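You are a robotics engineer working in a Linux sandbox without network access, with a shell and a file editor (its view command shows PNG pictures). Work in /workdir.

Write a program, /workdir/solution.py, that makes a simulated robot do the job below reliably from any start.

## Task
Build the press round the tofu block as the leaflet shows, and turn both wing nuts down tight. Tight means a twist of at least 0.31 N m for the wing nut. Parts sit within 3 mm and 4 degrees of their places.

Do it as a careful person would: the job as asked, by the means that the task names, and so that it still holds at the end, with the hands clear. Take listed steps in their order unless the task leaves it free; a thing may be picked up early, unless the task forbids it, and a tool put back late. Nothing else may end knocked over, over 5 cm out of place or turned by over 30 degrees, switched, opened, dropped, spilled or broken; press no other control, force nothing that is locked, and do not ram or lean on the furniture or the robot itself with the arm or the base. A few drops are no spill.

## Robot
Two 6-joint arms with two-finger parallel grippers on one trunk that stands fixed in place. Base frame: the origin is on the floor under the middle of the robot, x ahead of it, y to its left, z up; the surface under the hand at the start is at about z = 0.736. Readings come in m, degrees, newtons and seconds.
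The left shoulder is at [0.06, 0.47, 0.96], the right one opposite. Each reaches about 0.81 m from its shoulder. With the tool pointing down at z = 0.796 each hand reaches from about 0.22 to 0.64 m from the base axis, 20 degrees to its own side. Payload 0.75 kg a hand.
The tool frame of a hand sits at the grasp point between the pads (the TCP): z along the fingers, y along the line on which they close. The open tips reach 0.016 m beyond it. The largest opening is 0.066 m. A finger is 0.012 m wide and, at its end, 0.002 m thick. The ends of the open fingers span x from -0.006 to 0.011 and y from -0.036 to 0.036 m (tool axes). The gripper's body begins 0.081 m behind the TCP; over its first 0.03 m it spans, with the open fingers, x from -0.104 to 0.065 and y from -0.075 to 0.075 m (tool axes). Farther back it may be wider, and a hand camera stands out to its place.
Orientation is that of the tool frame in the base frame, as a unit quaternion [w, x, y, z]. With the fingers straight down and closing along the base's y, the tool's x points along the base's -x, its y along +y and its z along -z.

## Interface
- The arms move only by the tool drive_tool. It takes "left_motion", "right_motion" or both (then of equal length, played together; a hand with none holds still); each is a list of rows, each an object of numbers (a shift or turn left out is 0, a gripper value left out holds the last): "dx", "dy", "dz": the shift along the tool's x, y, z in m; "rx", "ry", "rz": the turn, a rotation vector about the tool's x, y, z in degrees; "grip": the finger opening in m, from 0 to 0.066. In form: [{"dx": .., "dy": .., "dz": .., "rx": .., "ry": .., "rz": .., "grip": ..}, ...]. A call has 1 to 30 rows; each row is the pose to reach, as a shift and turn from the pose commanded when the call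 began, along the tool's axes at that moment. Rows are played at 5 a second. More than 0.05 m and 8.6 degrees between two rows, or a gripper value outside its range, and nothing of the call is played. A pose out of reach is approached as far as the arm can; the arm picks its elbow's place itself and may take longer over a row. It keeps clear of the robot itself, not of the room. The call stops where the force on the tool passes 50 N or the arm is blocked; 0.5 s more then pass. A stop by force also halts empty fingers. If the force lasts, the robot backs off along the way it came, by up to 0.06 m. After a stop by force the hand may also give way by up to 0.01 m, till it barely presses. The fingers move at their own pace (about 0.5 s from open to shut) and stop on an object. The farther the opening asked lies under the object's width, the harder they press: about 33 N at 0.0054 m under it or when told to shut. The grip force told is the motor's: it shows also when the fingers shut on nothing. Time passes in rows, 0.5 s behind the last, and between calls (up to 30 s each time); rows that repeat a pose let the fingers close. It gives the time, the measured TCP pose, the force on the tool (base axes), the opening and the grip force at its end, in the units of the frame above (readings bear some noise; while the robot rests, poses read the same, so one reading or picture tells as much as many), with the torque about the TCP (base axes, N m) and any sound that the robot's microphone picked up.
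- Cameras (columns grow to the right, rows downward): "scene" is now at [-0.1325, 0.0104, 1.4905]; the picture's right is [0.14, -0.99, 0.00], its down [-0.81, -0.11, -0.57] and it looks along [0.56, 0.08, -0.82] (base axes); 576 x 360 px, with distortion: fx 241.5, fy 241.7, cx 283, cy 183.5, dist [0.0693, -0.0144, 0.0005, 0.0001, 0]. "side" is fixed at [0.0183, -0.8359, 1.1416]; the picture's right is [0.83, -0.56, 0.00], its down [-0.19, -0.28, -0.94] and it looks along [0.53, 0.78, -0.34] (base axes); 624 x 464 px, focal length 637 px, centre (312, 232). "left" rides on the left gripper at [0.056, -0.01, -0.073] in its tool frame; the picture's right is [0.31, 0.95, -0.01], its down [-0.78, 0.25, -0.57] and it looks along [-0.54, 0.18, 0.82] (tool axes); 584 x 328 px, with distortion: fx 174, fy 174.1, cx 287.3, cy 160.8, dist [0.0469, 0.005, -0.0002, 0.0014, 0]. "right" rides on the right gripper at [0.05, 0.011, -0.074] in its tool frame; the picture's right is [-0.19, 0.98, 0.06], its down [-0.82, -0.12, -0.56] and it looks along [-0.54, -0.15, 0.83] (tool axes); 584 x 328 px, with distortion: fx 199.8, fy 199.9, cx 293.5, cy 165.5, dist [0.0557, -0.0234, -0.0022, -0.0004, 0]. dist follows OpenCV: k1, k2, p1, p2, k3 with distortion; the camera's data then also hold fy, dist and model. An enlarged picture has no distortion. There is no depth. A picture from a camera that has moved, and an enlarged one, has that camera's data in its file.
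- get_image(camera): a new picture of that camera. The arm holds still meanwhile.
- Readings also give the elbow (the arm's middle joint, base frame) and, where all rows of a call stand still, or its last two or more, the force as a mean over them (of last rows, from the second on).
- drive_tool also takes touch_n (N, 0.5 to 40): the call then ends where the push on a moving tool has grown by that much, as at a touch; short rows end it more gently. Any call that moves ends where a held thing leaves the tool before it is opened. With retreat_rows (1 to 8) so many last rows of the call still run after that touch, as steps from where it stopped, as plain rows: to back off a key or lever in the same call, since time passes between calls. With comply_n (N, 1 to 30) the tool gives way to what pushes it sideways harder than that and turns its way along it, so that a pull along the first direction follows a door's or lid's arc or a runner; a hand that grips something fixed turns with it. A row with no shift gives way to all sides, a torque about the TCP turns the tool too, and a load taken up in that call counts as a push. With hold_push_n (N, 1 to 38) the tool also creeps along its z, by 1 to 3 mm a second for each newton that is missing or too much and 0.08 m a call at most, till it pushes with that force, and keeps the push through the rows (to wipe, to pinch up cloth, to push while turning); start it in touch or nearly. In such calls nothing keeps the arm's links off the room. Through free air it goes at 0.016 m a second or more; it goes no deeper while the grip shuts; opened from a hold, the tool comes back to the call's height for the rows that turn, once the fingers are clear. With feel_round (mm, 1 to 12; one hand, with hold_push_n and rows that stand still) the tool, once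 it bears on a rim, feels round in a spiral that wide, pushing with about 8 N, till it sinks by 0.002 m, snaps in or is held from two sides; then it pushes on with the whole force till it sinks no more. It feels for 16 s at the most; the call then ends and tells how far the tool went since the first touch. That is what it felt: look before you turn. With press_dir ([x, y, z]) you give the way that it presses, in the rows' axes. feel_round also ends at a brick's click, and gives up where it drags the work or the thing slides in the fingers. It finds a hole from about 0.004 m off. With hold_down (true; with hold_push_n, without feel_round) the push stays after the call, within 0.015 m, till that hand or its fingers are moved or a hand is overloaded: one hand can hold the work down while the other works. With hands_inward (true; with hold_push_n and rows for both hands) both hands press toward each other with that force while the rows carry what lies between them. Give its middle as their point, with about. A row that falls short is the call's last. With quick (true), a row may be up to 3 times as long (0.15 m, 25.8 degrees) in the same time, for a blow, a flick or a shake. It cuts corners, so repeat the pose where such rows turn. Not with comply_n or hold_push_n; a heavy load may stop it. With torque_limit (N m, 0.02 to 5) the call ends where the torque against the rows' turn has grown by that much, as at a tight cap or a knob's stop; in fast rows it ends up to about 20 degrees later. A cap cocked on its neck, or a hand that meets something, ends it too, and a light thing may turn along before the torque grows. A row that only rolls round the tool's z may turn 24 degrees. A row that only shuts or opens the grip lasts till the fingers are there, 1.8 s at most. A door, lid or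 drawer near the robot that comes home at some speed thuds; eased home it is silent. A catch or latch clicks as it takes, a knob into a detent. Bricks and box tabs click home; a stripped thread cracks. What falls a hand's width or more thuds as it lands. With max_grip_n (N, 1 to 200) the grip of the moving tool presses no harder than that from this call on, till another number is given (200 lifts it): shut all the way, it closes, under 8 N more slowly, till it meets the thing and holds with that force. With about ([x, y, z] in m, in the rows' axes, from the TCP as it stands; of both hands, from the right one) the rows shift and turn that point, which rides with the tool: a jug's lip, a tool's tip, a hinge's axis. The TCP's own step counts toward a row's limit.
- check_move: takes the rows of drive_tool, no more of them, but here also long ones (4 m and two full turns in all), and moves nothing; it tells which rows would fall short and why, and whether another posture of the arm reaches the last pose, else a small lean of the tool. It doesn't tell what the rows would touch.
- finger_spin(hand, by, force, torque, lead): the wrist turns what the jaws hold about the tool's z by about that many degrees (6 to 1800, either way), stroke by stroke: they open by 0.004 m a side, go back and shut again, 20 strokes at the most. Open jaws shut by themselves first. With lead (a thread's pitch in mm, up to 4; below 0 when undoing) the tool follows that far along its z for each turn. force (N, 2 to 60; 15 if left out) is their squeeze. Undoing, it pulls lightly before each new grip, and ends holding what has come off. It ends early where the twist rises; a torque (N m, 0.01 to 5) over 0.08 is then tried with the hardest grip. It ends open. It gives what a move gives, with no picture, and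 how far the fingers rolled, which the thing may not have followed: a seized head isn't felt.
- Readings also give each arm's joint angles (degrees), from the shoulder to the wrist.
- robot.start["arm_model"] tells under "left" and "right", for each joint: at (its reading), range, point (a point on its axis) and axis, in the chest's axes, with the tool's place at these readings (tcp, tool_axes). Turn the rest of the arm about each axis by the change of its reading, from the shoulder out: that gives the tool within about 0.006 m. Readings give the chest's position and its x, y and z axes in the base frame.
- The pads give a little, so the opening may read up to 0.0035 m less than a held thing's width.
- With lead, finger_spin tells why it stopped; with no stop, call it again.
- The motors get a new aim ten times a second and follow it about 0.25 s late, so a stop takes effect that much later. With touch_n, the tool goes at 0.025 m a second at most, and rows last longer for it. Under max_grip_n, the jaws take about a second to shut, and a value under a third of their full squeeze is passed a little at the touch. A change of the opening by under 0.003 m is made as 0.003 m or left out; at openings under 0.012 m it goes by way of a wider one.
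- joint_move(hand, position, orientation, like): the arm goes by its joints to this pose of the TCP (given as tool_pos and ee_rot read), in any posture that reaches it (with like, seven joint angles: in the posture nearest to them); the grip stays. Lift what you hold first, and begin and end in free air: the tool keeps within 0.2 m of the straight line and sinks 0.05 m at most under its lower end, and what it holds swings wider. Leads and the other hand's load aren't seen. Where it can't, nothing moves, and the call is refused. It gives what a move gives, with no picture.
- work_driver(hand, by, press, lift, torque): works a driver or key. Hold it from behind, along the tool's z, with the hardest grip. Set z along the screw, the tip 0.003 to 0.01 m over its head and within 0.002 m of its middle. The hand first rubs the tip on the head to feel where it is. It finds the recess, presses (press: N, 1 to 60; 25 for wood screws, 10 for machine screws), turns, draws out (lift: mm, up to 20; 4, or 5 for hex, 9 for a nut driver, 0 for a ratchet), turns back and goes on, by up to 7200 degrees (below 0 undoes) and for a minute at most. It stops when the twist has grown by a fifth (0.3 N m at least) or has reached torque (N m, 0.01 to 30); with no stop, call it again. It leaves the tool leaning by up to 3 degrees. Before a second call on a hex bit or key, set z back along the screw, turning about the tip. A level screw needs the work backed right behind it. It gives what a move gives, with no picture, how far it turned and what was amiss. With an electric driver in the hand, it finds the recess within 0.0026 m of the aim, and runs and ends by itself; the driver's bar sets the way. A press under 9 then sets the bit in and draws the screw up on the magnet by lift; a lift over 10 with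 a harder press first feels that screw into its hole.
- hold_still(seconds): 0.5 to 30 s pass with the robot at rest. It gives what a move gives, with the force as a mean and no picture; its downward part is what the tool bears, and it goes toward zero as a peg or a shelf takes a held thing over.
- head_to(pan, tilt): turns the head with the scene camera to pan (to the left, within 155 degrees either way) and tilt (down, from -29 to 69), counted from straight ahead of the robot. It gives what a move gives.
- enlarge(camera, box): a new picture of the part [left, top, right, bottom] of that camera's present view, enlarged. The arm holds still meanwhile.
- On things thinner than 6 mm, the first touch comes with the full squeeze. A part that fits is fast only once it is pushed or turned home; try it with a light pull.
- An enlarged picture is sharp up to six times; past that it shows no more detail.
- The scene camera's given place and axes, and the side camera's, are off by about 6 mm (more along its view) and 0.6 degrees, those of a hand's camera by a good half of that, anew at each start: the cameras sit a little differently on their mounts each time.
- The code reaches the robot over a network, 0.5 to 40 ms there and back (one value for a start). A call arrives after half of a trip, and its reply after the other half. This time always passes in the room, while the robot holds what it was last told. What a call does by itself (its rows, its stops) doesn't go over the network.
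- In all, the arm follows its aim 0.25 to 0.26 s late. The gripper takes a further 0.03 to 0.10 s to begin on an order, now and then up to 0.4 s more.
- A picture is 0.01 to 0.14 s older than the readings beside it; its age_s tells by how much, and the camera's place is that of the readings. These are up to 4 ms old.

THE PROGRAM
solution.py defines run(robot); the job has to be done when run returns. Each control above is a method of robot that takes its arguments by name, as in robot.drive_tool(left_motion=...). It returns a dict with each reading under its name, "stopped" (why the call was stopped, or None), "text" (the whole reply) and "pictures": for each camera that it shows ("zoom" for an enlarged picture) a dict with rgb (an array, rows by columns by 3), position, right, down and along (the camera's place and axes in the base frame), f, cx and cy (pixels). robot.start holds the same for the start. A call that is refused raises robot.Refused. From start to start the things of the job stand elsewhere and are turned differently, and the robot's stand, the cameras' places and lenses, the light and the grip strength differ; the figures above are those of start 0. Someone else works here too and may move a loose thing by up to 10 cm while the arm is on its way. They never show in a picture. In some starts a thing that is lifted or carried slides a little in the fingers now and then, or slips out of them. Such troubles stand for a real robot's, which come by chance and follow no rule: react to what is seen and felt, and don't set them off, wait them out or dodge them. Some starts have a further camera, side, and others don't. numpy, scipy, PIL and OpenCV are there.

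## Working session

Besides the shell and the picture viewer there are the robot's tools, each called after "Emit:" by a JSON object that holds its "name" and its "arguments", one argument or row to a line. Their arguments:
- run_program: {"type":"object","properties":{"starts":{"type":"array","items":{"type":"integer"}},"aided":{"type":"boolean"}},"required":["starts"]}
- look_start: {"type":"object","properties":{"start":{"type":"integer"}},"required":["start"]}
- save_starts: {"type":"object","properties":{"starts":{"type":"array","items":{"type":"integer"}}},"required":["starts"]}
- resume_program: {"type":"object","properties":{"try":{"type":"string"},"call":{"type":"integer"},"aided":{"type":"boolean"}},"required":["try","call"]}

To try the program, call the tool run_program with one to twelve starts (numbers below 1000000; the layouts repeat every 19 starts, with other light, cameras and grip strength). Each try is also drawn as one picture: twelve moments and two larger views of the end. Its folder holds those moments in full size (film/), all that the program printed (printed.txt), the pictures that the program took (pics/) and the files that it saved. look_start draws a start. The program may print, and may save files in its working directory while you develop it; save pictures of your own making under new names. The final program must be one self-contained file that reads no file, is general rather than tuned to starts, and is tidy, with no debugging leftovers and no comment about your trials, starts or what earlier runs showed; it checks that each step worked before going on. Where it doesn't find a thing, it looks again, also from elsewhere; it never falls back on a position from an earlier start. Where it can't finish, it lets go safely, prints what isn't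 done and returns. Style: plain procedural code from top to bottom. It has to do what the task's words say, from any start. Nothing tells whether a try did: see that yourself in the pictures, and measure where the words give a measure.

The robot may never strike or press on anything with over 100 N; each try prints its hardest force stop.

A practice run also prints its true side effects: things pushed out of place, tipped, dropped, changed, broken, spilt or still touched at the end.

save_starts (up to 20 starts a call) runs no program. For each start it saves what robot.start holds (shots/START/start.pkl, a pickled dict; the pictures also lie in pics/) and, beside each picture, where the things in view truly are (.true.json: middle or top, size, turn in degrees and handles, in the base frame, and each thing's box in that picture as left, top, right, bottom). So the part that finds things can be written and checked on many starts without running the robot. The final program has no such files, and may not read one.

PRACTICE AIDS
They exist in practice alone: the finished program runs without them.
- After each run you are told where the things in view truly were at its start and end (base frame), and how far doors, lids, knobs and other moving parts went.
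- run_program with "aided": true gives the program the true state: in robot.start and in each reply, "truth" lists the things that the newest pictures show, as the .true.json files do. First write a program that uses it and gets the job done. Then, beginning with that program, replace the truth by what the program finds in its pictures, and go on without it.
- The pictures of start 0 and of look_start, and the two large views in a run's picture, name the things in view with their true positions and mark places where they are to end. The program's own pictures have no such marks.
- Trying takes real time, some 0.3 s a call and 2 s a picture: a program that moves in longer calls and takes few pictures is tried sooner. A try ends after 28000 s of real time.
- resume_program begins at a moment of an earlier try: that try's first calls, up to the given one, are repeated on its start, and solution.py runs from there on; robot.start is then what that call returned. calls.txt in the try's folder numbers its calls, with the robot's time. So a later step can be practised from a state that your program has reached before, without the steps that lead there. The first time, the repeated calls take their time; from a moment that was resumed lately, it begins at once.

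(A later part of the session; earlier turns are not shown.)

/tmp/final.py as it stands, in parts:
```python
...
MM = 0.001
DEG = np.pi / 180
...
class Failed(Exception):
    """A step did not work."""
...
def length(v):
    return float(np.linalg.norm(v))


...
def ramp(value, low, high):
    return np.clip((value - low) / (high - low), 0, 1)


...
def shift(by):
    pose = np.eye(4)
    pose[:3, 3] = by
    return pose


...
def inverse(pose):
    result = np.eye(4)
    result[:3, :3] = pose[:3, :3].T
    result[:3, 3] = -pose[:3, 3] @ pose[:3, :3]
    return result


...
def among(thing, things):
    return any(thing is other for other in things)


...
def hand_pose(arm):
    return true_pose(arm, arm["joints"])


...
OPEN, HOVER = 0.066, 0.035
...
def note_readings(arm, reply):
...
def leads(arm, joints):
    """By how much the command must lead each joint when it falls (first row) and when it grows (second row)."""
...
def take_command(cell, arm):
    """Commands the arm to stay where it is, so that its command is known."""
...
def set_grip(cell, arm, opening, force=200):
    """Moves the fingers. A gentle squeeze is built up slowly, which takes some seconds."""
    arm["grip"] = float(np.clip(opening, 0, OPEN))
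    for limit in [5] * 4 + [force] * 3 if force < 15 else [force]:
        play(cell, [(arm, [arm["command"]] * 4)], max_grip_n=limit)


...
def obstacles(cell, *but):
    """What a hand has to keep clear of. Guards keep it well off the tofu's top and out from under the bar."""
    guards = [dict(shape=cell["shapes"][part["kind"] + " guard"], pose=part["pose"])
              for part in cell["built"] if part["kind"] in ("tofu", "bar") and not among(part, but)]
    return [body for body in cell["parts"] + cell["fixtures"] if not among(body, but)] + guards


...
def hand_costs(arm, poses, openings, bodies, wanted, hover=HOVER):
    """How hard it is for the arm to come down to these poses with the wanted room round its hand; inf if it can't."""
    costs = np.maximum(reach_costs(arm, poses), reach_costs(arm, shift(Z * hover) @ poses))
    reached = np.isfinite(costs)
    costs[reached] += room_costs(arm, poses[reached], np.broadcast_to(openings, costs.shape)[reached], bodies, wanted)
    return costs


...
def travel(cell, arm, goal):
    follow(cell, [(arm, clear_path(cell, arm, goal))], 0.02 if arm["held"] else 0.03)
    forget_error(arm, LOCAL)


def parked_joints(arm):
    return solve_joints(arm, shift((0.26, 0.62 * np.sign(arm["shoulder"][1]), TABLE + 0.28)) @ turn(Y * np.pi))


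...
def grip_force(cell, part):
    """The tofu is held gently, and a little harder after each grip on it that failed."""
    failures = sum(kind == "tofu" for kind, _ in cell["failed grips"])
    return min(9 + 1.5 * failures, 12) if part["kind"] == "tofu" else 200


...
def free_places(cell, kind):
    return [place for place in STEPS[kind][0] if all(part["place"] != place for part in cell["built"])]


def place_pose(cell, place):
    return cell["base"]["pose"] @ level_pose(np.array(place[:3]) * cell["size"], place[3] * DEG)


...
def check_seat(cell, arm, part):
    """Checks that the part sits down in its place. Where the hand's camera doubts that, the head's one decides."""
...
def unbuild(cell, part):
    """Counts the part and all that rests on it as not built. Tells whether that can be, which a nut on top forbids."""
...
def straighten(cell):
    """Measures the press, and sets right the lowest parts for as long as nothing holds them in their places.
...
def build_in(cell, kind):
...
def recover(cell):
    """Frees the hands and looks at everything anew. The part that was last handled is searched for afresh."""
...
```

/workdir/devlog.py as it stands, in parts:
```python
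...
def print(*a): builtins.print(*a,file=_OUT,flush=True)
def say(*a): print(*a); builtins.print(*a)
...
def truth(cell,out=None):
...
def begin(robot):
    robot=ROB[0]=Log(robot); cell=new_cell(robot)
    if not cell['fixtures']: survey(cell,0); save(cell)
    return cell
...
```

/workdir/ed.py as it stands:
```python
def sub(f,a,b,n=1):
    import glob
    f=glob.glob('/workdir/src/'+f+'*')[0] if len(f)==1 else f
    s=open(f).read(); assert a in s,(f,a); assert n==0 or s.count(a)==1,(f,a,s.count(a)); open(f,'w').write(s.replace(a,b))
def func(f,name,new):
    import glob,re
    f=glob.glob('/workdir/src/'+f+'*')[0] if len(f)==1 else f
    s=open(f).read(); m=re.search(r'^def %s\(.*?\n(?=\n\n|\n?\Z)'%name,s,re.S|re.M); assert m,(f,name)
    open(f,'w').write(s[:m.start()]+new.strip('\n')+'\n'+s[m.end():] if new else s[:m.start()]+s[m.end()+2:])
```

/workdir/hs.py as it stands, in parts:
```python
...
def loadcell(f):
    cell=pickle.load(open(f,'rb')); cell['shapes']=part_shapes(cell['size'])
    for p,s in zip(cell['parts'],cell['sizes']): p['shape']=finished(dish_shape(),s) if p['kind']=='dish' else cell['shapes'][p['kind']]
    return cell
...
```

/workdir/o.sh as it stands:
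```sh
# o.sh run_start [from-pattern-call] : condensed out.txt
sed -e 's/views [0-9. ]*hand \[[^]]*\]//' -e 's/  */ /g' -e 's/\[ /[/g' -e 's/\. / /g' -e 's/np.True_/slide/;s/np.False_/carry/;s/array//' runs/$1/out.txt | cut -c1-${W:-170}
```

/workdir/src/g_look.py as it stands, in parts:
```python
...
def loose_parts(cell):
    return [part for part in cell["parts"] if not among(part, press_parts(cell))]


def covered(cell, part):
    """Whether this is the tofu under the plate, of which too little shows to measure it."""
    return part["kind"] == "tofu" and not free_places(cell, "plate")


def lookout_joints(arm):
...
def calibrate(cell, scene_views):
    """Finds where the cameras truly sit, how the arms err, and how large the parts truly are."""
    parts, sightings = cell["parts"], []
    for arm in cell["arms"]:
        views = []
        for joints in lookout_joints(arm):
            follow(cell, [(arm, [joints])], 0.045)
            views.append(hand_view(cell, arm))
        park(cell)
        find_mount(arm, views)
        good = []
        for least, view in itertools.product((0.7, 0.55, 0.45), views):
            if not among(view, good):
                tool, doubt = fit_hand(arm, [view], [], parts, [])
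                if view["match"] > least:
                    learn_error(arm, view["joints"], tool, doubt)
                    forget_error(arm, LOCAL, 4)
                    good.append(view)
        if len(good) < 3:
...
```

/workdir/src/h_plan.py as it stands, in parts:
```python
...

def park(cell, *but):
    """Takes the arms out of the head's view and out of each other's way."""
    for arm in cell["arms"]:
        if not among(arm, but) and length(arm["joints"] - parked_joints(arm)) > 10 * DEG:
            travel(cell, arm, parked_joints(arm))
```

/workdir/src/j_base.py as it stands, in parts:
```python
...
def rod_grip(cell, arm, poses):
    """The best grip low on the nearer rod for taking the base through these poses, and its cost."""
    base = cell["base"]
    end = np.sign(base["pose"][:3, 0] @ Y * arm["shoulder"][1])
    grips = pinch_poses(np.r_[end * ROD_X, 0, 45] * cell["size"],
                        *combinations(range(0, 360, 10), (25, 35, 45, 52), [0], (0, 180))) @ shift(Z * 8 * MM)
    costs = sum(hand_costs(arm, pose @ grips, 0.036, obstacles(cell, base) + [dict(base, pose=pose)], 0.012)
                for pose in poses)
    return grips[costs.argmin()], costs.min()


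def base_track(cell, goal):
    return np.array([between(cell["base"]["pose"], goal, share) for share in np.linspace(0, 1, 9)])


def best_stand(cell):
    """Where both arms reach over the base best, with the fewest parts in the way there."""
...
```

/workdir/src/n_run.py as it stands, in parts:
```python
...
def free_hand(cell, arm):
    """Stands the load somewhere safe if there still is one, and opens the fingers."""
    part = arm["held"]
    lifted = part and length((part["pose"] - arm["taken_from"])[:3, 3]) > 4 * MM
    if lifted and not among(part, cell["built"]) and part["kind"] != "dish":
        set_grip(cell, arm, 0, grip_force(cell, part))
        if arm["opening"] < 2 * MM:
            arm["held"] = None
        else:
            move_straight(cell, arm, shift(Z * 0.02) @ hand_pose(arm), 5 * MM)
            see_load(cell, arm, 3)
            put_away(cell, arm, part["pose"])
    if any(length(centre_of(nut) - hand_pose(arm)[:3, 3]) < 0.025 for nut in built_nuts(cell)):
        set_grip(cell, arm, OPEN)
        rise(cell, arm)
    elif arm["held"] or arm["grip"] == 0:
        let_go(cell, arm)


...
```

View /tmp/m.png

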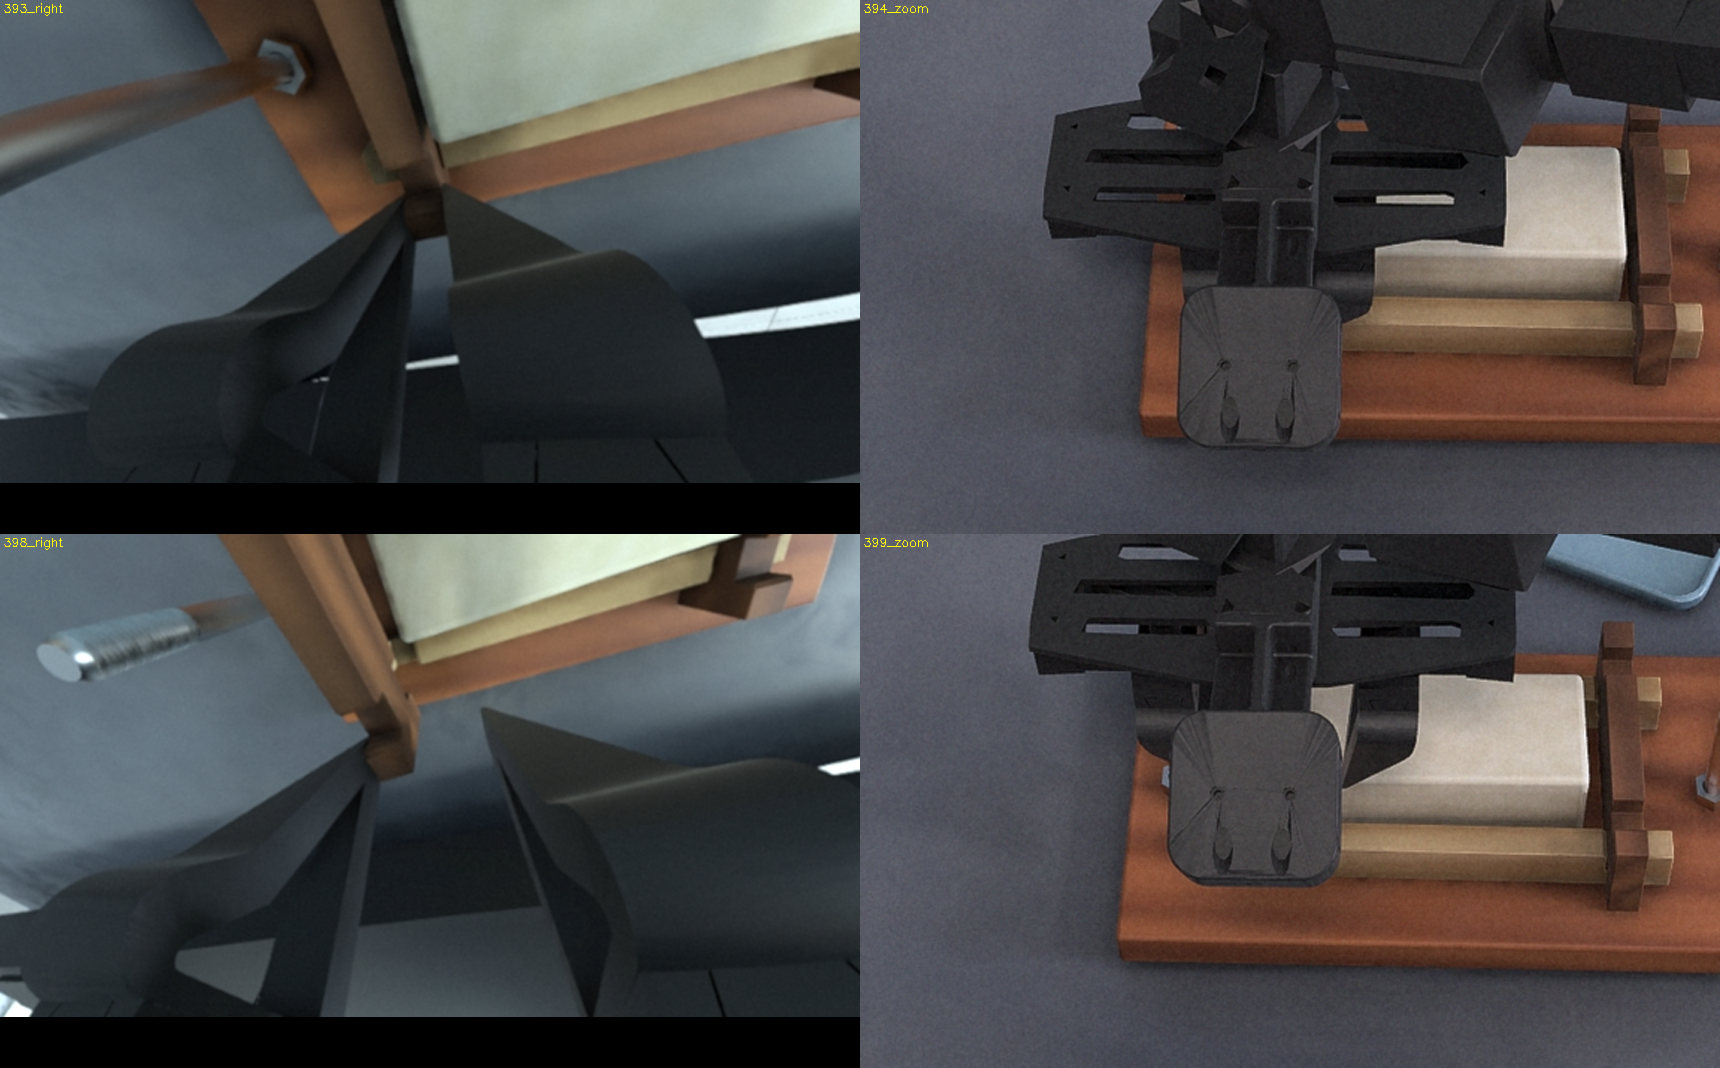

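```bash
cd /workdir && export PYTHONPATH=$PYTHONPATH:/workdir && cat runs/03[0-9]_*/out.txt | grep -E "^PLAN (wide end|narrow end|wide side|narrow side)" | grep -v -E "True|False|DRAG" | sed -E 's/PLAN ([a-z]+ [a-z]+) [0-9.]+ [a-z]+ at \[ *-?([0-9]+)\. +-?[0-9]+\. +([0-9]+)\.\] tilt (-?[0-9]+).*/\1 \2 \3/' | awk '{print $1,$2,int($3/5)*5}' | sort | uniq -c; head -30 runs/039_start173/out.txt | cut -c1-170; cat devlog.py | head -120; cat build.py
```

```text
     15 narrow end 0
    130 narrow end 10
     42 narrow side 75
     81 narrow side 80
     30 narrow side 85
    111 wide end 45
     39 wide end 50
    131 wide side 0
     12 wide side 20
      2 wide side 75
      1 wide side 80
  search wide side [('0.89', array([629., 201., 736.])), ('0.78', array([ 399., -235.,  736.]))]
  review
  dish [0.79, 0.87, 0.85, 0.92, 0.88, 0.73, 0.68, 0.57, 0.5, 0.54]
   TRUE yaw -90.0
  checkpoint 35
  [38] look base m 0.97/357 views 0.91 0.99 hand [ 0.1  0.6 -0.   0.1  0.2  0. ] moved [-0.  -0.1  0.   0.   0.  -0. ]
  [43] look base m 0.93/265 views 0.84 0.99 hand [ 0.4 -0.4 -0.  -0.1 -0.  -0. ] moved [0.  0.3 0.  0.  0.  0. ]
  [46] STOP drive_tool stopped in row 21 (left hand): the held thing left the tool; the commanded pose is now the measured one
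Trouble: stopped in row 21 (left hand): the held thing left the tool; the commanded pose is now the measured one.
      opened 13.0
      opened 16.0
  BASE APART 0.7
  review
  [63] look base m 0.97/353 views 0.95 0.97 hand [-0.5 -0.4 -1.9  0.  -0.  -0. ] moved [ 0.  -0.4  0.   0.   0.  -0. ]
  [68] look base m 0.82/234 views 0.80 0.95 hand [ 0.2  0.7 -0.2  0.   0.1 -0.1] moved [ 0.   0.2  0.   0.   0.  -0.4]
  [68] look base m 0.82/233 views 0.80 0.95 hand [ 0.2  0.7 -0.2  0.   0.1 -0.1] moved [ 0.   0.2  0.   0.   0.  -0.4]
  [68] look base m 0.80/231 views 0.77 0.95 hand [-0.1  0.6 -0.3  0.1  0.  -0. ] moved [ 3.3 35.1  0.   0.   0.  -0.4]
  [68] look base m 0.80/230 views 0.77 0.95 hand [-0.1  0.6 -0.2  0.1  0.  -0. ] moved [ -3.1 -34.6   0.    0.    0.   -0.3]
  [77] look base m 0.90/233 views 0.87 0.96 hand [ 0.  -0.3 -0.   0.   0.  -0. ] moved [-0.3  0.6  0.   0.   0.   0. ]
   TRUE yaw -91.0
  checkpoint 78
  [79] ['left hand out of reach, approached as far as the arm can: row 3 (row 3: the arm would meet the other arm; short by 0.013 m and 0.0 degrees)']
Trouble: a hand could not reach its aim.
  [82] ['left hand out of reach, approached as far as the arm can: row 1 (row 1: the arm would meet the other arm; short by 0.015 m and 1.0 degrees)']
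Trouble: a hand could not reach its aim.
  [85] ['left hand out of reach, approached as far as the arm can: row 1 (row 1: the arm would meet the other arm; short by 0.014 m and 1.0 degrees)']
Trouble: a hand could not reach its aim.
  [88] ['left hand out of reach, approached as far as the arm can: row 1 (row 1: the arm would meet the other arm; short by 0.014 m and 1.0 degrees)']
Trouble: a hand could not reach its aim.
  [91] ['left hand out of reach, approached as far as the arm can: row 1 (row 1: the arm would meet the other arm; short by 0.013 m and 1.0 degrees)']
import pickle, time
np.set_printoptions(suppress=True, linewidth=200, precision=1)
U6=np.r_[[MM]*3,[DEG]*3]
class Log:
    def __init__(s, robot):
        s.robot=robot; s.start=robot.start; s.Refused=robot.Refused; s.n=globals().get('CALL',0); s.last=None
        s.f=open('log.pkl','wb'); s.rec('start',{},robot.start)
    def rec(s,name,kw,r):
        r=dict(r); r['n']=s.n; r['pictures']={k:{a:b for a,b in v.items() if a!='rgb'} for k,v in r.get('pictures',{}).items()}
        pickle.dump((name,kw,r),s.f); s.f.flush()
    def __getattr__(s,name):
        if name.startswith('__'): raise AttributeError(name)
        def f(**kw):
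            s.n+=1
            r=getattr(s.robot,name)(**kw); s.rec(name,kw,r)
            if 'time' in r: s.last=r
            if r.get('stopped'): print('  [%d] STOP'%s.n,name,r['stopped'])
            snd=[k+': '+str(v) for k,v in r.items() if 'sound' in k.lower() or 'heard' in k.lower() or 'out of reach' in k]
            if snd: print('  [%d]'%s.n,snd)
            return r
        return f
import zlib, base64, builtins
_OUT=open('out.txt','w')
def print(*a): builtins.print(*a,file=_OUT,flush=True)
def say(*a): print(*a); builtins.print(*a)
_fit_hand=fit_hand; ROB=[None]; _make_view=make_view
def make_view(picture,grey,pose,*a):
    v=_make_view(picture,grey,pose,*a); v['rgb']=undistorted(picture,pose)[0].clip(0,255).astype(np.uint8); return v
def _overlay(view,bodies,others):
    im=cv2.resize(view['rgb'],None,fx=2,fy=2,interpolation=cv2.INTER_CUBIC)
    s=visible_samples(view,list(bodies),list(others)+view.get('hiding',[]),5)
    for p,c in zip(s['pixel'],s['crease']):
        q=((p+0.5)*2-0.5).round().astype(int)
        im[max(q[1],0):q[1]+2,max(q[0],0):q[0]+2]=(0,255,255) if c else (255,0,255)
    return im
def fit_hand(arm,own,other,bodies,freedoms,others=()):
    P=true_pose(arm,own[0]['joints']); r=_fit_hand(arm,own,other,bodies,freedoms,others)
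    if freedoms:
        n=ROB[0].n; t=freedoms[-1]['members'][0]
        for i,v in enumerate(own+other): cv2.imwrite('look%03d_%d.jpg'%(n,i),_overlay(v,bodies,others)[...,::-1])
        print('  [%d] look'%n,t['kind'],'m %.2f/%d'%(t['match'],t['seen']),'views',*['%.2f'%v['match'] for v in own+other],'hand',(difference(P,r[0])/U6).round(1),'moved',(freedoms[-1]['basis']@freedoms[-1]['amount']/U6).round(1))
    return r
KIND={'tofu block':'tofu','narrow side board':'narrow side','wide end board':'wide end','wide side board':'wide side','narrow end board':'narrow end','pressing plate':'plate','cross bar':'bar','press collar':'collar','wing nut':'nut'}
def truth(cell,out=None):
    if 'truth' not in cell['robot'].start: return
    T=cell['robot'].get_image(camera='scene')['truth']; b=[t for t in T if t['name']=='press base']
    if not b: return
    B=inverse(level_pose(np.r_[b[0]['centre'][:2],b[0]['foot_top_z'][0]],b[0]['yaw']*DEG)); r=[]
    for t in T:
        k=KIND.get(t['name']); p=carry_points(B,np.r_[t['centre'][:2],t['foot_top_z'][0]])
        if k and abs(p[0])<.135 and abs(p[1])<.075:
            d,pl=min((((p-np.array(pl[:3])*cell['size'])/MM,pl) for pl in STEPS[k][0]),key=lambda d:length(d[0])); a=wrap(t['yaw']-b[0]['yaw']-pl[3],180)*(k not in('nut','collar'))
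            r.append(''.join(w[0] for w in k.split())+(' %.1f'%length(d) if length(d)<2.3 and abs(a)<3 else ' !(%.1f %.1f %.1f %.0f)'%(*d,a)))
    (out or print)('   TRUE yaw',b[0]['yaw'],*r)
def save(cell):
    truth(cell)
    c={k:v for k,v in cell.items() if k not in('robot','shapes','press view')}; sh=[p.pop('shape') for p in cell['parts']]
    c['sizes']=[s['size'] for s in sh]
    open('cell%03d.pkl'%cell['robot'].n,'wb').write(pickle.dumps(c)); print('  checkpoint',cell['robot'].n)
    for p,s in zip(cell['parts'],sh): p['shape']=s
def reshape(cell):
    cell['shapes']=part_shapes(cell['size'])
    for p,s in zip(cell['parts'],cell['sizes']): p['shape']=finished(dish_shape(),s) if p['kind']=='dish' else cell['shapes'][p['kind']]
_new_cell=new_cell; CELL=[None]
def new_cell(robot):
    if 'STATE' in globals():
        cell,pics=pickle.loads(zlib.decompress(base64.b64decode(STATE))); cell['robot']=robot; reshape(cell); cell.setdefault('rebuilt',False)
        robot.start=dict(robot.start,pictures={k:dict(v,rgb=np.zeros(v['rgb'],np.uint8)) for k,v in pics.items()})
    else: cell=_new_cell(robot)
    CELL[0]=cell; return cell
def begin(robot):
    robot=ROB[0]=Log(robot); cell=new_cell(robot)
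    if not cell['fixtures']: survey(cell,0); save(cell)
    return cell
_tg=tumbled_guesses
def tumbled_guesses(views,shape,middle,known):
    open('near%03d.pkl'%ROB[0].n,'wb').write(zlib.compress(pickle.dumps(([{k:(x.astype(np.float16) if k in('tones','paints') else x) for k,x in v.items()} for v in views],shape,middle,known)),1)); _tg.views=views
    return _tg(views,shape,middle,known)
_fn=find_near
def find_near(cell,kind,spot):
    r=_fn(cell,kind,spot); print('  [%d] NEAR'%ROB[0].n,kind,spot/MM,r)
    if r:
        for i,v in enumerate(_tg.views): cv2.imwrite('near%03d_%d.jpg'%(ROB[0].n,i),_overlay(v,cell['parts'][-1:],cell['parts'][:-1])[...,::-1])
    return r
def gd(g):
    P=g['pose']; z=P[:3,2]; return 'at %s tilt %.0f lean %.0f w%.0f o%.0f'%((carry_points(P,[.0027,0,.016])/MM).round(),np.arctan2(z[0],-z[2])/DEG,np.arcsin(z[1])/DEG,g['width']/MM,g['opening']/MM)
# build.py [script.py|-] [run_dir call]  -> dev solution.py
import sys,glob,pickle,zlib,base64,json
from dev import loadpic
s=''.join(open(f).read() for f in sorted(glob.glob('/workdir/src/*.py')))+open('/workdir/devlog.py').read()
if len(sys.argv)>2:
    run=sys.argv[2]; cell=pickle.load(open('%s/cell%03d.pkl'%(run,int(sys.argv[3])),'rb')); st=run.split('start')[1].split('_')[0].strip('/')
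    first=sorted(glob.glob(f'/workdir/runs/*_start{st}/pics/000_left.png'))[0]
    pics={c:loadpic(first.replace('left',c)) for c in('left','right','scene')}
    for p in pics.values(): p['rgb']=p['rgb'].shape
    s+='CALL=%d\n'%int(sys.argv[3])
    s+='STATE=%r\n'%base64.b64encode(zlib.compress(pickle.dumps((cell,pics))))
if sys.argv[1]!='-': s+=open(sys.argv[1]).read()
open('/workdir/solution.py','w').write(s); compile(s,'s','exec')
```

```bash
cd /workdir && cp solution.py /tmp/solution_039.py && cat > solution.py <<'E'
def run(robot):
    def where():
        r=robot.get_image(camera='right')
        print('%.0f'%r.get('time',0),[(t['centre'],t['foot_top_z']) for t in r['truth'] if t['name'] in('wide end board','press base')])
    print(robot.start.get('right_width'), robot.start.get('right_tool_pos'))
    where()
    for k in range(4):
        r=robot.hold_still(seconds=10); print([v for k,v in r.items() if 'heard' in k or 'sound' in k]); where()
E
export PYTHONPATH=$PYTHONPATH:/workdir; cat lr.py; python lr.py 039_start176 352 362 1
```

```text
from dev import *
import sys
np.set_printoptions(suppress=True,precision=1,linewidth=200)
L=loadlog('runs/'+sys.argv[1]); a,b=map(int,sys.argv[2:4]); st=int(sys.argv[4]) if len(sys.argv)>4 else 1
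for name,kw,r in L:
    if a<=r['n']<=b and 'left_tool_pos' in r and (r['n']%st==0 or r['stopped']):
        print(r['n'],name[:5],*['| %d %s F%s T%.2f w%.1f g%.0f'%(len(kw.get(s+'_motion',[])),np.array(r[s+'_tool_pos'])*1e3,np.array(r[s+'_contact_force']).round(),r[s+'_ft_torque'][2],r[s+'_width']*1e3,r[s+'_gripper_force']) for s in('left','right')],'STOP' if r['stopped'] else '')
352 drive | 0 [ 259.7  617.9 1015.9] F[4. 1. 1.] T0.09 w19.5 g0 | 3 [302.7  31.4 807.5] F[0. 0. 0.] T0.02 w11.0 g33 
353 drive | 0 [ 259.7  617.9 1015.9] F[3. 2. 1.] T0.10 w19.5 g0 | 5 [302.9  31.2 803.7] F[-3. -6.  0.] T0.05 w11.0 g33 
356 drive | 0 [ 259.7  617.9 1015.9] F[4. 1. 1.] T0.06 w19.5 g0 | 1 [302.4  32.  804.7] F[-0. -1. -1.] T-0.05 w11.0 g34 
357 drive | 0 [ 259.7  617.8 1016. ] F[3. 1. 1.] T0.09 w19.5 g0 | 4 [304.5  30.8 804. ] F[-0. -2.  0.] T-0.15 w36.7 g0 
358 drive | 0 [ 259.7  617.8 1016. ] F[4. 1. 1.] T0.05 w19.5 g0 | 15 [303.5  29.7 855.9] F[ 0. -0. -3.] T-0.04 w37.0 g0 
361 drive | 0 [ 259.7  617.8 1016. ] F[3. 1. 2.] T0.08 w19.5 g0 | 30 [ 260.8 -619.  1015.7] F[ 4. -2.  2.] T0.03 w37.0 g0 
362 drive | 0 [ 259.7  617.8 1016. ] F[3. 2. 1.] T0.10 w19.5 g0 | 2 [ 260.4 -619.3 1015.7] F[ 3. -2.  1.] T0.07 w37.0 g0 
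```

Emit:
{"name": "resume_program", "arguments": {
  "try": "039_start176",
  "call": 358,
  "aided": true
}}

```text
start 176: the program ran to its end; ended at 641 s after 9 calls; force stops 0; side effects: none; picture: runs/040_start176/film.png
truly, at the start (base frame, m): press base middle [0.457, -0.027, 0.807], turned -102.0 degrees; tofu block middle [0.629, -0.054, 0.761], turned 79.0 degrees; narrow side board middle [0.449, 0.251, 0.748], turned -90.0 degrees; narrow side board middle [0.5, 0.235, 0.748], turned -97.0 degrees; wide end board middle [0.418, -0.238, 0.758], turned 8.0 degrees; wide end board middle [0.562, -0.21, 0.758], turned 35.0 degrees; wide side board middle [0.564, 0.235, 0.758], turned -93.0 degrees; wide side board middle [0.617, 0.264, 0.758], turned -96.0 degrees; narrow end board middle [0.62, -0.274, 0.748], turned 52.0 degrees; narrow end board middle [0.435, -0.309, 0.748], turned -41.0 degrees; pressing plate middle [0.719, -0.206, 0.755], turned -66.0 degrees; cross bar middle [0.676, 0.197, 0.747], turned -92.0 degrees; press collar middle [0.629, 0.376, 0.742], turned -103.0 degrees; press collar middle [0.526, 0.378, 0.742], turned -56.0 degrees; wing nut middle [0.55, -0.43, 0.748], turned -32.0 degrees; wing nut middle [0.763, -0.367, 0.748], turned -60.0 degrees
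truly, at the end (base frame, m): press base middle [0.354, -0.028, 0.807], turned -91.0 degrees; tofu block middle [0.355, -0.022, 0.784], turned 90.0 degrees; narrow side board middle [0.319, -0.026, 0.77], turned 89.0 degrees; narrow side board middle [0.391, -0.028, 0.77], turned -91.0 degrees; wide end board middle [0.357, 0.053, 0.793], turned -161.0 degrees; wide end board middle [0.354, -0.095, 0.78], turned 179.0 degrees; wide side board middle [0.564, 0.235, 0.758], turned -93.0 degrees; wide side board middle [0.617, 0.264, 0.758], turned -96.0 degrees; narrow end board middle [0.62, -0.274, 0.748], turned 52.0 degrees; narrow end board middle [0.435, -0.309, 0.748], turned -41.0 degrees; pressing plate middle [0.719, -0.206, 0.755], turned -66.0 degrees; cross bar middle [0.676, 0.197, 0.747], turned -92.0 degrees; press collar middle [0.629, 0.376, 0.742], turned -103.0 degrees; press collar middle [0.526, 0.378, 0.742], turned -56.0 degrees; wing nut middle [0.55, -0.43, 0.748], turned -32.0 degrees; wing nut middle [0.763, -0.367, 0.748], turned -60.0 degrees
0.037 [0.3037, 0.0298, 0.8559]
0 [([0.354, -0.028, 0.807], [0.737, 0.877]), ([0.356, 0.046, 0.834], [0.812, 0.856]), ([0.354, -0.095, 0.78], [0.76, 0.8])]
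[]
0 [([0.354, -0.028, 0.807], [0.737, 0.877]), ([0.356, 0.053, 0.834], [0.812, 0.855]), ([0.354, -0.095, 0.78], [0.76, 0.8])]
[]
0 [([0.354, -0.028, 0.807], [0.737, 0.877]), ([0.357, 0.053, 0.793], [0.76, 0.825]), ([0.354, -0.095, 0.78], [0.76, 0.8])]
[]
0 [([0.354, -0.028, 0.807], [0.737, 0.877]), ([0.357, 0.053, 0.793], [0.76, 0.825]), ([0.354, -0.095, 0.78], [0.76, 0.8])]
[]
0 [([0.354, -0.028, 0.807], [0.737, 0.877]), ([0.357, 0.053, 0.793], [0.76, 0.825]), ([0.354, -0.095, 0.78], [0.76, 0.8])]
```

```bash
cd /workdir && export PYTHONPATH=$PYTHONPATH:/workdir
sed -n 1,25p hs.py; cat > /tmp/e.py <<'E'
from ed import *
func('h','park','''
def park(cell, *but):
    """Takes the arms out of the head's view and out of each other's way. If the first is barred, the other leads."""
    arms = [arm for arm in cell["arms"] if not among(arm, but) and length(arm["joints"] - parked_joints(arm)) > 10 * DEG]
    for arm in arms:
        try:
            travel(cell, arm, parked_joints(arm))
        except Failed:
            park(cell, *but, arm)
            raise
''')
sub('j','''    costs = sum(hand_costs(arm, pose @ grips, 0.036, obstacles(cell, base) + [dict(base, pose=pose)], 0.012)
                for pose in poses)''','''    costs = sum(hand_costs(arm, pose @ grips, 0.036, obstacles(cell, base) + [dict(base, pose=pose)], 0.012)
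                + ramp(side * (pose @ grips)[:, 1, 2], 0, 0.5) for pose in poses)''')
sub('j','''    """The best grip low on the nearer rod for taking the base through these poses, and its cost."""
    base = cell["base"]
    end = np.sign(base["pose"][:3, 0] @ Y * arm["shoulder"][1])''','''    """The best grip low on the nearer rod, from the arm's own side, for taking the base through these poses."""
    base, side = cell["base"], np.sign(arm["shoulder"][1])
    end = side * np.sign(base["pose"][1, 0])''')
func('g','covered','''
def covered(cell, part):
    """Whether the part lies so deep under the plate that too little of it shows to measure it."""
    return part["kind"] in ("tofu", "narrow side") and not free_places(cell, "plate")
''')
sub('k','''        return
    park(cell)
    doubted,''','''        return
    set_grip(cell, arm, 0, grip_force(cell, part))
    if arm["opening"] > 2 * MM:
        arm["held"], part["pose"] = part, hand_pose(arm) @ arm["hold"]
        unbuild(cell, part)
        raise Failed(f"the {part['kind']} clings to a finger")
    arm["grip"] = OPEN
    park(cell)
    doubted,''')
E
cat src/*.py > /tmp/old.py; python /tmp/e.py; cat src/*.py > /tmp/new.py; ls runs/039_start176/cell*
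```

```text
# hs.py glob : nut start heights: truth vs hand cameras vs head camera
import sys,re,glob,pickle,os
from dev import loadlog,loadpic,picfiles
exec(''.join(open(f).read() for f in sorted(glob.glob('/workdir/src/*.py'))))
z=lambda t:(t['foot_top_z'][0]+t['foot_top_z'][1]+t['centre'][2])/3*1e3
def loadcell(f):
    cell=pickle.load(open(f,'rb')); cell['shapes']=part_shapes(cell['size'])
    for p,s in zip(cell['parts'],cell['sizes']): p['shape']=finished(dish_shape(),s) if p['kind']=='dish' else cell['shapes'][p['kind']]
    return cell
if __name__=='__main__':
  E=[]
  for run in sorted(glob.glob('runs/'+sys.argv[1])):
    lines=open(run+'/out.txt').read().split('\n'); k=[i for i,l in enumerate(lines) if l.startswith('  STROKE')]
    if not k: continue
    n0=[int(l.split()[1]) for l in lines[:k[0]] if 'checkpoint' in l][-1]; cell=loadcell(run+'/cell%03d.pkl'%n0); size=cell['size']*1e3
    LL=loadlog(run); L={r['n']:r for n,kw,r in LL}; K={r['n']:(n,kw) for n,kw,r in LL}; nuts=built_nuts(cell); tr=[[],[]]; own=[[],[]]
    for l in lines:
        m=re.match(r'\s+\[(\d+)\] look',l)
        if m: n=int(m[1])
        if l.startswith('  STROKE') and 'twirl' in l:
            w=l.split(); T=sum((L[i].get('truth') or [] for i in range(n,n-7,-1)),[]); b=[t for t in T if t['name']=='press base'][0]
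            for j,nut in enumerate(nuts):
                t=[t for t in T if t['name']=='wing nut' and (t['centre'][1]>b['centre'][1])==(nut['arm']['side']=='left')]
                if t: tr[j].append(z(t[0])-z(b)+69*size-137.9*size+1.25*int(w[5+j])/360)
                own[j].append(float(w[2+j].strip('*'))+1.25*int(w[5+j])/360)
runs/039_start176/cell035.pkl
runs/039_start176/cell053.pkl
runs/039_start176/cell120.pkl
runs/039_start176/cell165.pkl
runs/039_start176/cell227.pkl
runs/039_start176/cell275.pkl
```

```bash
cd /workdir && export PYTHONPATH=$PYTHONPATH:/workdir && cat > /tmp/e.py <<'E'
from ed import *
func('h','park','''
def park(cell, *but):
    """Takes the arms out of the head's view and out of each other's way. If one is barred, the other goes first."""
    for arm in cell["arms"]:
        if not among(arm, but) and length(arm["joints"] - parked_joints(arm)) > 10 * DEG:
            try:
                travel(cell, arm, parked_joints(arm))
            except Failed:
                park(cell, *but, arm)
                travel(cell, arm, parked_joints(arm))
''')
sub('k','''    arm["grip"] = OPEN
    park(cell)
    doubted,''','''    park(cell)
    doubted,''')
E
python /tmp/e.py; cat src/*.py > /tmp/new.py; cat > /tmp/t.py <<'E'
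from hs import *
old={}; exec(open('/tmp/old.py').read(),old)
np.set_printoptions(suppress=True,precision=2)
for run in sorted(glob.glob('runs/039_*'))[:12]:
    cell=loadcell(sorted(glob.glob(run+'/cell0*.pkl'))[0])
    track,_=best_stand(cell); out=[]
    for part in (0,7):
      cell['base']['pose']=track[part]; tr=base_track(cell,track[-1])
      for arm in cell['arms']:
        (g,c),(g0,c0)=rod_grip(cell,arm,tr[::2]),old['rod_grip'](cell,arm,tr[::2])
        out.append('same' if np.allclose(g,g0) else '%s %.1f->%s %.1f'%((tr[-1]@g0)[:3,2],c0,(tr[-1]@g)[:3,2],c))
    print(run[-3:],*out)
E
python /tmp/t.py
```

```text
154 same [ 0.37 -0.44 -0.82] 0.0->[ 0.    0.71 -0.71] 0.0 same [ 0.1  -0.56 -0.82] 0.0->[ 0.7   0.12 -0.71] 0.0
160 [ 0.56  0.1  -0.82] 0.0->[ 0.57 -0.   -0.82] 0.0 [ 0.54 -0.2  -0.82] 0.0->[-0.1   0.56 -0.82] 0.0 same [ 0.2  -0.54 -0.82] 0.0->[ 0.    0.71 -0.71] 0.0
173 same [ 0.37 -0.44 -0.82] 0.0->[ 0.    0.71 -0.71] 0.0 same [ 0.1  -0.56 -0.82] 0.0->[ 0.7   0.12 -0.71] 0.0
174 same [ 0.54 -0.2  -0.82] 0.0->[-0.1   0.56 -0.82] 0.0 same [ 0.1  -0.56 -0.82] 0.0->[ 0.    0.71 -0.71] 0.0
175 same [ 0.29 -0.5  -0.82] 0.0->[ 0.    0.71 -0.71] 0.0 same [ 0.1  -0.56 -0.82] 0.0->[ 0.    0.71 -0.71] 0.0
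176 [ 0.56  0.1  -0.82] 0.0->[-0.2  -0.54 -0.82] 0.0 [ 0.37 -0.44 -0.82] 0.0->[-0.1   0.56 -0.82] 0.0 same [ 0.2  -0.54 -0.82] 0.0->[-0.1   0.56 -0.82] 0.0
177 [ 0.56 -0.1  -0.82] 0.0->[-0.35 -0.61 -0.71] 0.0 [ 0.29 -0.5  -0.82] 0.0->[ 0.    0.71 -0.71] 0.0 same [ 0.1  -0.56 -0.82] 0.0->[ 0.    0.71 -0.71] 0.0
178 same [ 0.2  -0.54 -0.82] 0.0->[ 0.    0.71 -0.71] 0.0 same [ 0.1  -0.56 -0.82] 0.0->[ 0.78  0.14 -0.62] 0.0
179 [ 0.56  0.1  -0.82] 0.0->[ 0.57 -0.   -0.82] 0.0 [ 0.54 -0.2  -0.82] 0.0->[-0.1   0.56 -0.82] 0.0 same [ 0.2  -0.54 -0.82] 0.0->[ 0.7   0.12 -0.71] 0.0
190 same [ 0.2  -0.54 -0.82] 0.0->[ 0.    0.71 -0.71] 0.0 same [ 0.1  -0.56 -0.82] 0.0->[ 0.    0.71 -0.71] 0.0
191 same [ 0.29 -0.5  -0.82] 0.0->[ 0.    0.71 -0.71] 0.0 same [-0.   -0.57 -0.82] 0.0->[ 0.7   0.12 -0.71] 0.0
192 same [ 0.37 -0.44 -0.82] 0.0->[-0.1   0.56 -0.82] 0.0 same [ 0.1  -0.56 -0.82] 0.0->[ 0.7   0.12 -0.71] 0.0
```

```bash
cd /workdir && export PYTHONPATH=$PYTHONPATH:/workdir && cat > /tmp/e.py <<'E'
from ed import *
sub('j','+ ramp(side * (pose @ grips)[:, 1, 2], 0, 0.5) for','+ ramp(side * (pose @ grips)[:, 1, 2], -0.55, 0.5) for')
E
python /tmp/e.py; sed -i "s/'same' if np.allclose(g,g0) else '%s %.1f->%s %.1f'%((tr\[-1\]@g0)\[:3,2\],c0,(tr\[-1\]@g)\[:3,2\],c)/'%s %.1f c%.1f'%((tr[-1]@g)[:2,2],(tr[-1]@g)[2,0],c)/" /tmp/t.py; python /tmp/t.py
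cat > x5.py <<'E'
def run(robot):
    cell=begin(robot); r=cell['robot'].hold_still(seconds=0.5)
    for arm in cell['arms']: note_readings(arm,r); arm['grip']=arm['opening']; take_command(cell,arm)
    arm=cell['arms'][1]; part=[p for p in loose_parts(cell) if p['kind']=='wide end'][0]
    part['place']=free_places(cell,'wide end')[0]; arm['taken_from']=part['pose']; part['pose']=place_pose(cell,part['place'])
    arm['hold']=inverse(shift(-Z*0.052)@hand_pose(arm))@part['pose']; cell['last grips']=[(part,inverse(arm['hold']))]
    try: check_seat(cell,arm,part)
    except Failed as e: say('Trouble',e)
    for k in range(3):
        try:
            recover(cell); truth(cell,say); build_in(cell,'wide end'); straighten(cell); truth(cell,say); break
        except Failed as e: say('Trouble',e)
E
python build.py x5.py runs/039_start176 275; python lint.py solution.py
```

```text
154 [-0.35 -0.61] -0.7 c0.0 [0.   0.71] -0.7 c0.0 [-0.51 -0.6 ] -0.8 c0.0 [0.   0.71] -0.7 c0.0
160 [ 0.1  -0.56] -0.6 c0.7 [-0.1   0.56] -0.6 c0.0 [-0.   -0.79] -0.8 c0.0 [0.   0.71] 0.7 c0.0
173 [-0.35 -0.61] -0.7 c0.0 [0.   0.71] -0.7 c0.0 [-0.51 -0.6 ] -0.8 c0.0 [0.   0.71] 0.7 c0.0
174 [-0.   -0.79] -0.8 c0.0 [-0.1   0.56] -0.6 c0.0 [-0.   -0.79] -0.8 c0.0 [0.   0.71] -0.7 c0.0
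175 [-0.   -0.79] -0.8 c0.0 [0.   0.71] -0.7 c0.0 [-0.   -0.79] 0.8 c0.0 [0.   0.71] -0.7 c0.0
176 [-0.24 -0.66] -0.7 c0.0 [-0.1   0.56] -0.6 c0.0 [-0.51 -0.6 ] -0.8 c0.0 [-0.1   0.56] -0.6 c0.0
177 [-0.35 -0.61] -0.7 c0.0 [0.   0.71] -0.7 c0.0 [-0.   -0.79] 0.8 c0.0 [0.   0.71] -0.7 c0.0
178 [-0.14 -0.78] -0.8 c0.0 [0.   0.71] -0.7 c0.0 [-0.51 -0.6 ] -0.8 c0.0 [0.   0.71] -0.7 c0.0
179 [ 0.1  -0.56] -0.6 c0.8 [-0.1   0.56] -0.6 c0.0 [-0.   -0.79] -0.8 c0.0 [0.   0.71] -0.7 c0.0
190 [-0.35 -0.61] -0.7 c0.0 [0.   0.71] -0.7 c0.0 [-0.51 -0.6 ] -0.8 c0.0 [0.   0.71] -0.7 c0.0
191 [-0.   -0.79] -0.8 c0.0 [0.   0.71] -0.7 c0.0 [-0.   -0.79] -0.8 c0.0 [0.   0.71] -0.7 c0.0
192 [-0.35 -0.61] -0.7 c0.0 [-0.1   0.56] -0.6 c0.0 [-0.51 -0.6 ] -0.8 c0.0 [0.   0.71] 0.7 c0.0
unused local run {'k'}
```

Emit:
{"name": "resume_program", "arguments": {
  "try": "039_start176",
  "call": 358,
  "aided": true
}}

```text
start 176: the program ran to its end; ended at 843 s after 153 calls; force stops 0; side effects: none; picture: runs/041_start176/film.png
truly, at the start (base frame, m): press base middle [0.457, -0.027, 0.807], turned -102.0 degrees; tofu block middle [0.629, -0.054, 0.761], turned 79.0 degrees; narrow side board middle [0.449, 0.251, 0.748], turned -90.0 degrees; narrow side board middle [0.5, 0.235, 0.748], turned -97.0 degrees; wide end board middle [0.418, -0.238, 0.758], turned 8.0 degrees; wide end board middle [0.562, -0.21, 0.758], turned 35.0 degrees; wide side board middle [0.564, 0.235, 0.758], turned -93.0 degrees; wide side board middle [0.617, 0.264, 0.758], turned -96.0 degrees; narrow end board middle [0.62, -0.274, 0.748], turned 52.0 degrees; narrow end board middle [0.435, -0.309, 0.748], turned -41.0 degrees; pressing plate middle [0.719, -0.206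, 0.755], turned -66.0 degrees; cross bar middle [0.676, 0.197, 0.747], turned -92.0 degrees; press collar middle [0.629, 0.376, 0.742], turned -103.0 degrees; press collar middle [0.526, 0.378, 0.742], turned -56.0 degrees; wing nut middle [0.55, -0.43, 0.748], turned -32.0 degrees; wing nut middle [0.763, -0.367, 0.748], turned -60.0 degrees
truly, at the end (base frame, m): press base middle [0.354, -0.028, 0.807], turned -91.0 degrees; tofu block middle [0.353, -0.029, 0.784], turned 89.0 degrees; narrow side board middle [0.319, -0.028, 0.77], turned 89.0 degrees; narrow side board middle [0.39, -0.029, 0.77], turned -91.0 degrees; wide end board middle [0.355, 0.039, 0.78], turned -1.0 degrees; wide end board middle [0.353, -0.096, 0.78], turned 179.0 degrees; wide side board middle [0.564, 0.235, 0.758], turned -93.0 degrees; wide side board middle [0.617, 0.264, 0.758], turned -96.0 degrees; narrow end board middle [0.62, -0.274, 0.748], turned 52.0 degrees; narrow end board middle [0.435, -0.309, 0.748], turned -41.0 degrees; pressing plate middle [0.719, -0.206, 0.755], turned -66.0 degrees; cross bar middle [0.676, 0.197, 0.747], turned -92.0 degrees; press collar middle [0.629, 0.376, 0.742], turned -103.0 degrees; press collar middle [0.526, 0.378, 0.742], turned -56.0 degrees; wing nut middle [0.55, -0.43, 0.748], turned -32.0 degrees; wing nut middle [0.763, -0.367, 0.748], turned -60.0 degrees
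Trouble the wide end clings to a finger
   TRUE yaw -91.0 t !(-6.0 0.9 0.7 1) ns 1.9 ns !(-1.6 2.0 0.8 0) we 1.6
   TRUE yaw -91.0 t 1.6 ns 1.0 ns 1.3 we 1.0 we 0.9
```

```bash
cd /workdir && export PYTHONPATH=$PYTHONPATH:/workdir && cat > /tmp/e.py <<'E'
from ed import *
sub('j','+ ramp(side * (pose @ grips)[:, 1, 2], -0.55, 0.5) for','+ 0.2 * ramp(side * (pose @ grips)[:, 1, 2], -0.55, 0.5) for')
E
python /tmp/e.py; cat > x6.py <<'E'
def run(robot):
    cell=begin(robot); park(cell); say([a['joints']/DEG for a in cell['arms']])
E
python build.py x6.py runs/039_start173 78
for r in 160 178 154; do echo == $r; W=130 ./o.sh 039_start$r | grep -B7 -A3 -E "^Trouble" | grep -v -E "centre|checkpoint" | head -34; done; W=130 ./o.sh 039_start177 | grep -E "^Trouble|^PLAN|heard|CLEAR" | head -50
```

```text
== 160
 INSPECT t 1.00 [-0.6 -0.7 0.2] ns 0.90 [-0.2 -0.5 -0.7] ns 0.98 [-0.1 -0.7 -0.1] wd 0.99 [0 -1 -0.5] wd 0.94 [0.9 -0.5 -0.4] wd 0
PLAN narrow end 2.0 right at [10 0 11.] tilt -34 lean 7 w12 o38 
 [544] look narrow end m 0.00/77 moved [-0.1 0.1 0 0 0 -0 ]
 [544] look narrow end m 0.07/88 moved [3 -31.8 0 0 0 -4.4]
 [544] look narrow end m 0.15/55 moved [-12.2 -25.7 0 0 0 -5.1]
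 [544] look narrow end m 0.06/94 moved [-2.3 -31.5 0 0 0 -15.6]
Trouble: the narrow end is not where it was.
 review
 near narrow end 0.99/381 [595.7 -479.8 10 ] [173.8 0 0 ]
 [561] NEAR narrow end [596 -480 746.] True
== 178
 INSPECT t 1.00 [0.1 -0.1 -0.3] ns 0.93 [0.5 0.7 0.1] ns 0.95 [0.1 -0.2 0.4] wd 1.00 [1 -0.4 -1 ] wd 1.00 [-0.4 0.8 0.4] wd 1.00 [
PLAN narrow end 1.4 right at [0 0 11.] tilt -42 lean 7 w12 o38 
 [618] look narrow end m 0.00/53 moved [0 0.2 0 0 0 -0 ]
 [618] look narrow end m 0.15/68 moved [5.4 -33.6 0 0 0 -11.6]
 [618] look narrow end m 0.34/63 moved [-8.9 -32.9 0 0 0 -11.9]
 [618] look narrow end m 0.10/98 moved [-3.1 -32.8 0 0 0 -4.9]
Trouble: the narrow end is not where it was.
 review dish 0.91 [3.8 0.8 -0.3]
 near narrow end 1.00/407 [561 -401.1 10.3] [168.6 0 0 ]
 [635] NEAR narrow end [560 -400 746.3] True
== 154
 sink 3.5 [-0.3 -0.2 2.5 -0.3 0.5 0.1]
 sink 1.3 [-0.1 -0 2.5 -0.3 0.5 0.1]
 sink -0.9 [0.5 1.2 2.5 -0 0.2 0.1]
 rub [0.4 1.1 2.5 -0.1 0.2 0.2]
Trouble: the wide end does not go into its place.
 [302] look wide end m 0.91/145 moved [0.1 0 -0.4 -0.1 0.4 0.1]
 spot 2.6862592359004096 True [355 -200 0.] [0.4 0 0 ]
 [305] look wide end m 0.98/148 moved [0.3 -0 -0.4 0.1 -0 -0.2]
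--
 DOUBT narrow side 0.6852728887040439 78
 INSPECT t 0.00 [-0.4 0.3 0.2] ns 0.70 [0.3 -0.3 0.1] ns 0.92 [0.4 -0.6 -0.4] wd 0.97 [0.4 -0.8 -0.9] wd 0.98 [0.5 0.9 0.4] wd 0.7
PLAN bar 7.0 left at [104 0 12.] tilt -34 lean -15 w27 o53 (slide, ([-113.2, 23.2, 0 , 0 , 0 , 0 ]))
 [685] look bar m 0.00/273 moved [0.2 0.1 0 0 0 -0.4]
 [685] look bar m 0.16/239 moved [-41.6 16.1 0 0 0 -4 ]
 [685] look bar m 0.24/224 moved [-43.5 8.8 0 0 0 -2.4]
 [685] look bar m 0.09/246 moved [-34.8 3.7 0 0 0 -12.5]
Trouble: the bar is not where it was.
 review
 near bar 1.00/462 [610.3 82.6 8.6] [86.8 0 0 ]
 [703] NEAR bar [604 80 749.4] True
PLAN dish 7.7 right at [70 24 7.] tilt 22 lean -46 w3 o13 (slide, ([-118.1, -28.1, 0 , 0 , 0 , -30 ]))
Trouble: stopped in row 10 (right hand): the held thing left the tool; the commanded pose is now the measured one.
PLAN dish 3.2 right at [70 24 6.] tilt -0 lean -42 w3 o19 (slide, ([-98.2, -25.1, 0 , 0 , 0 , -15 ]))
Trouble: the fingers did not get round the dish.
PLAN dish 4.2 right at [70 24 7.] tilt -0 lean -34 w3 o13 (slide, ([-97.2, -27.4, 0 , 0 , 0 , -15 ]))
PLAN tofu 0.1 right at [0 0 12.] tilt 12 lean 0 w50 o66 
PLAN narrow side 1.2 left at [-79 0 12.] tilt -0 lean -12 w11 o19 
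PLAN narrow side 1.7 left at [79 -0 14.] tilt -0 lean -24 w11 o19 
PLAN wide end 1.1 right at [-47 0 26.] tilt 0 lean 0 w12 o38 
PLAN wide end 1.1 right at [-47 0 26.] tilt 0 lean 0 w12 o38 
PLAN wide side 0.3 left at [0 0 30.] tilt -12 lean -0 w12 o38 
PLAN wide side 0.9 left at [0 0 30.] tilt -34 lean 0 w12 o38 
Trouble: stopped in row 6 (left hand): the held thing left the tool; the commanded pose is now the measured one.
PLAN wide side 2.8 left at [79 0 3.] tilt -180 lean 45 w11 o19 
Trouble: stopped in row 7 (left hand): the held thing left the tool; the commanded pose is now the measured one.
PLAN wide side 2.8 left at [79 0 3.] tilt -180 lean 45 w11 o19 
PLAN wide side 0.3 left at [0 0 30.] tilt 12 lean 0 w12 o38 
Trouble: stopped in row 14 (left hand): the held thing left the tool; the commanded pose is now the measured one.
CLEAR wide side 0.2 right at [0 0 30.] tilt 0 lean 0 w12 o38
PLAN wide side 0.3 right at [0 0 30.] tilt 0 lean 0 w12 o38 
PLAN narrow end 0.4 right at [-10 0 11.] tilt 24 lean -0 w12 o38 
PLAN narrow end 0.9 right at [0 0 11.] tilt -42 lean -0 w12 o38 
PLAN plate 0.9 right at [0 0 17.] tilt 0 lean -7 w24 o40 
PLAN bar 4.4 left at [108 0 9.] tilt -34 lean -7 w28 o54 (slide, ([-98.9, 9.2, 0 , 0 , 0 , 0 ]))
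PLAN bar 0.1 left at [0 0 5.] tilt -12 lean 0 w28 o54 
Trouble: stopped in row 9 (left hand): the held thing left the tool; the commanded pose is now the measured one.
PLAN bar 0.2 left at [0 0 5.] tilt -24 lean 0 w28 o54 
PLAN collar 0.0 left at [0 0 4.] tilt -0 lean 0 w21 o47 
PLAN collar 0.5 left at [0 0 6.] tilt 30 lean 16 w21 o47 
PLAN nut 0.0 right at [0 3 9.] tilt 0 lean 0 w42 o66 
PLAN nut 4.7 right at [-15 0 11.] tilt 24 lean -7 w4 o30 (carry, ([-201 , 513.7, 0 , 0 , 0 , 15 ]))
PLAN nut 0.0 left at [0 3 9.] tilt 0 lean 0 w42 o66 
```

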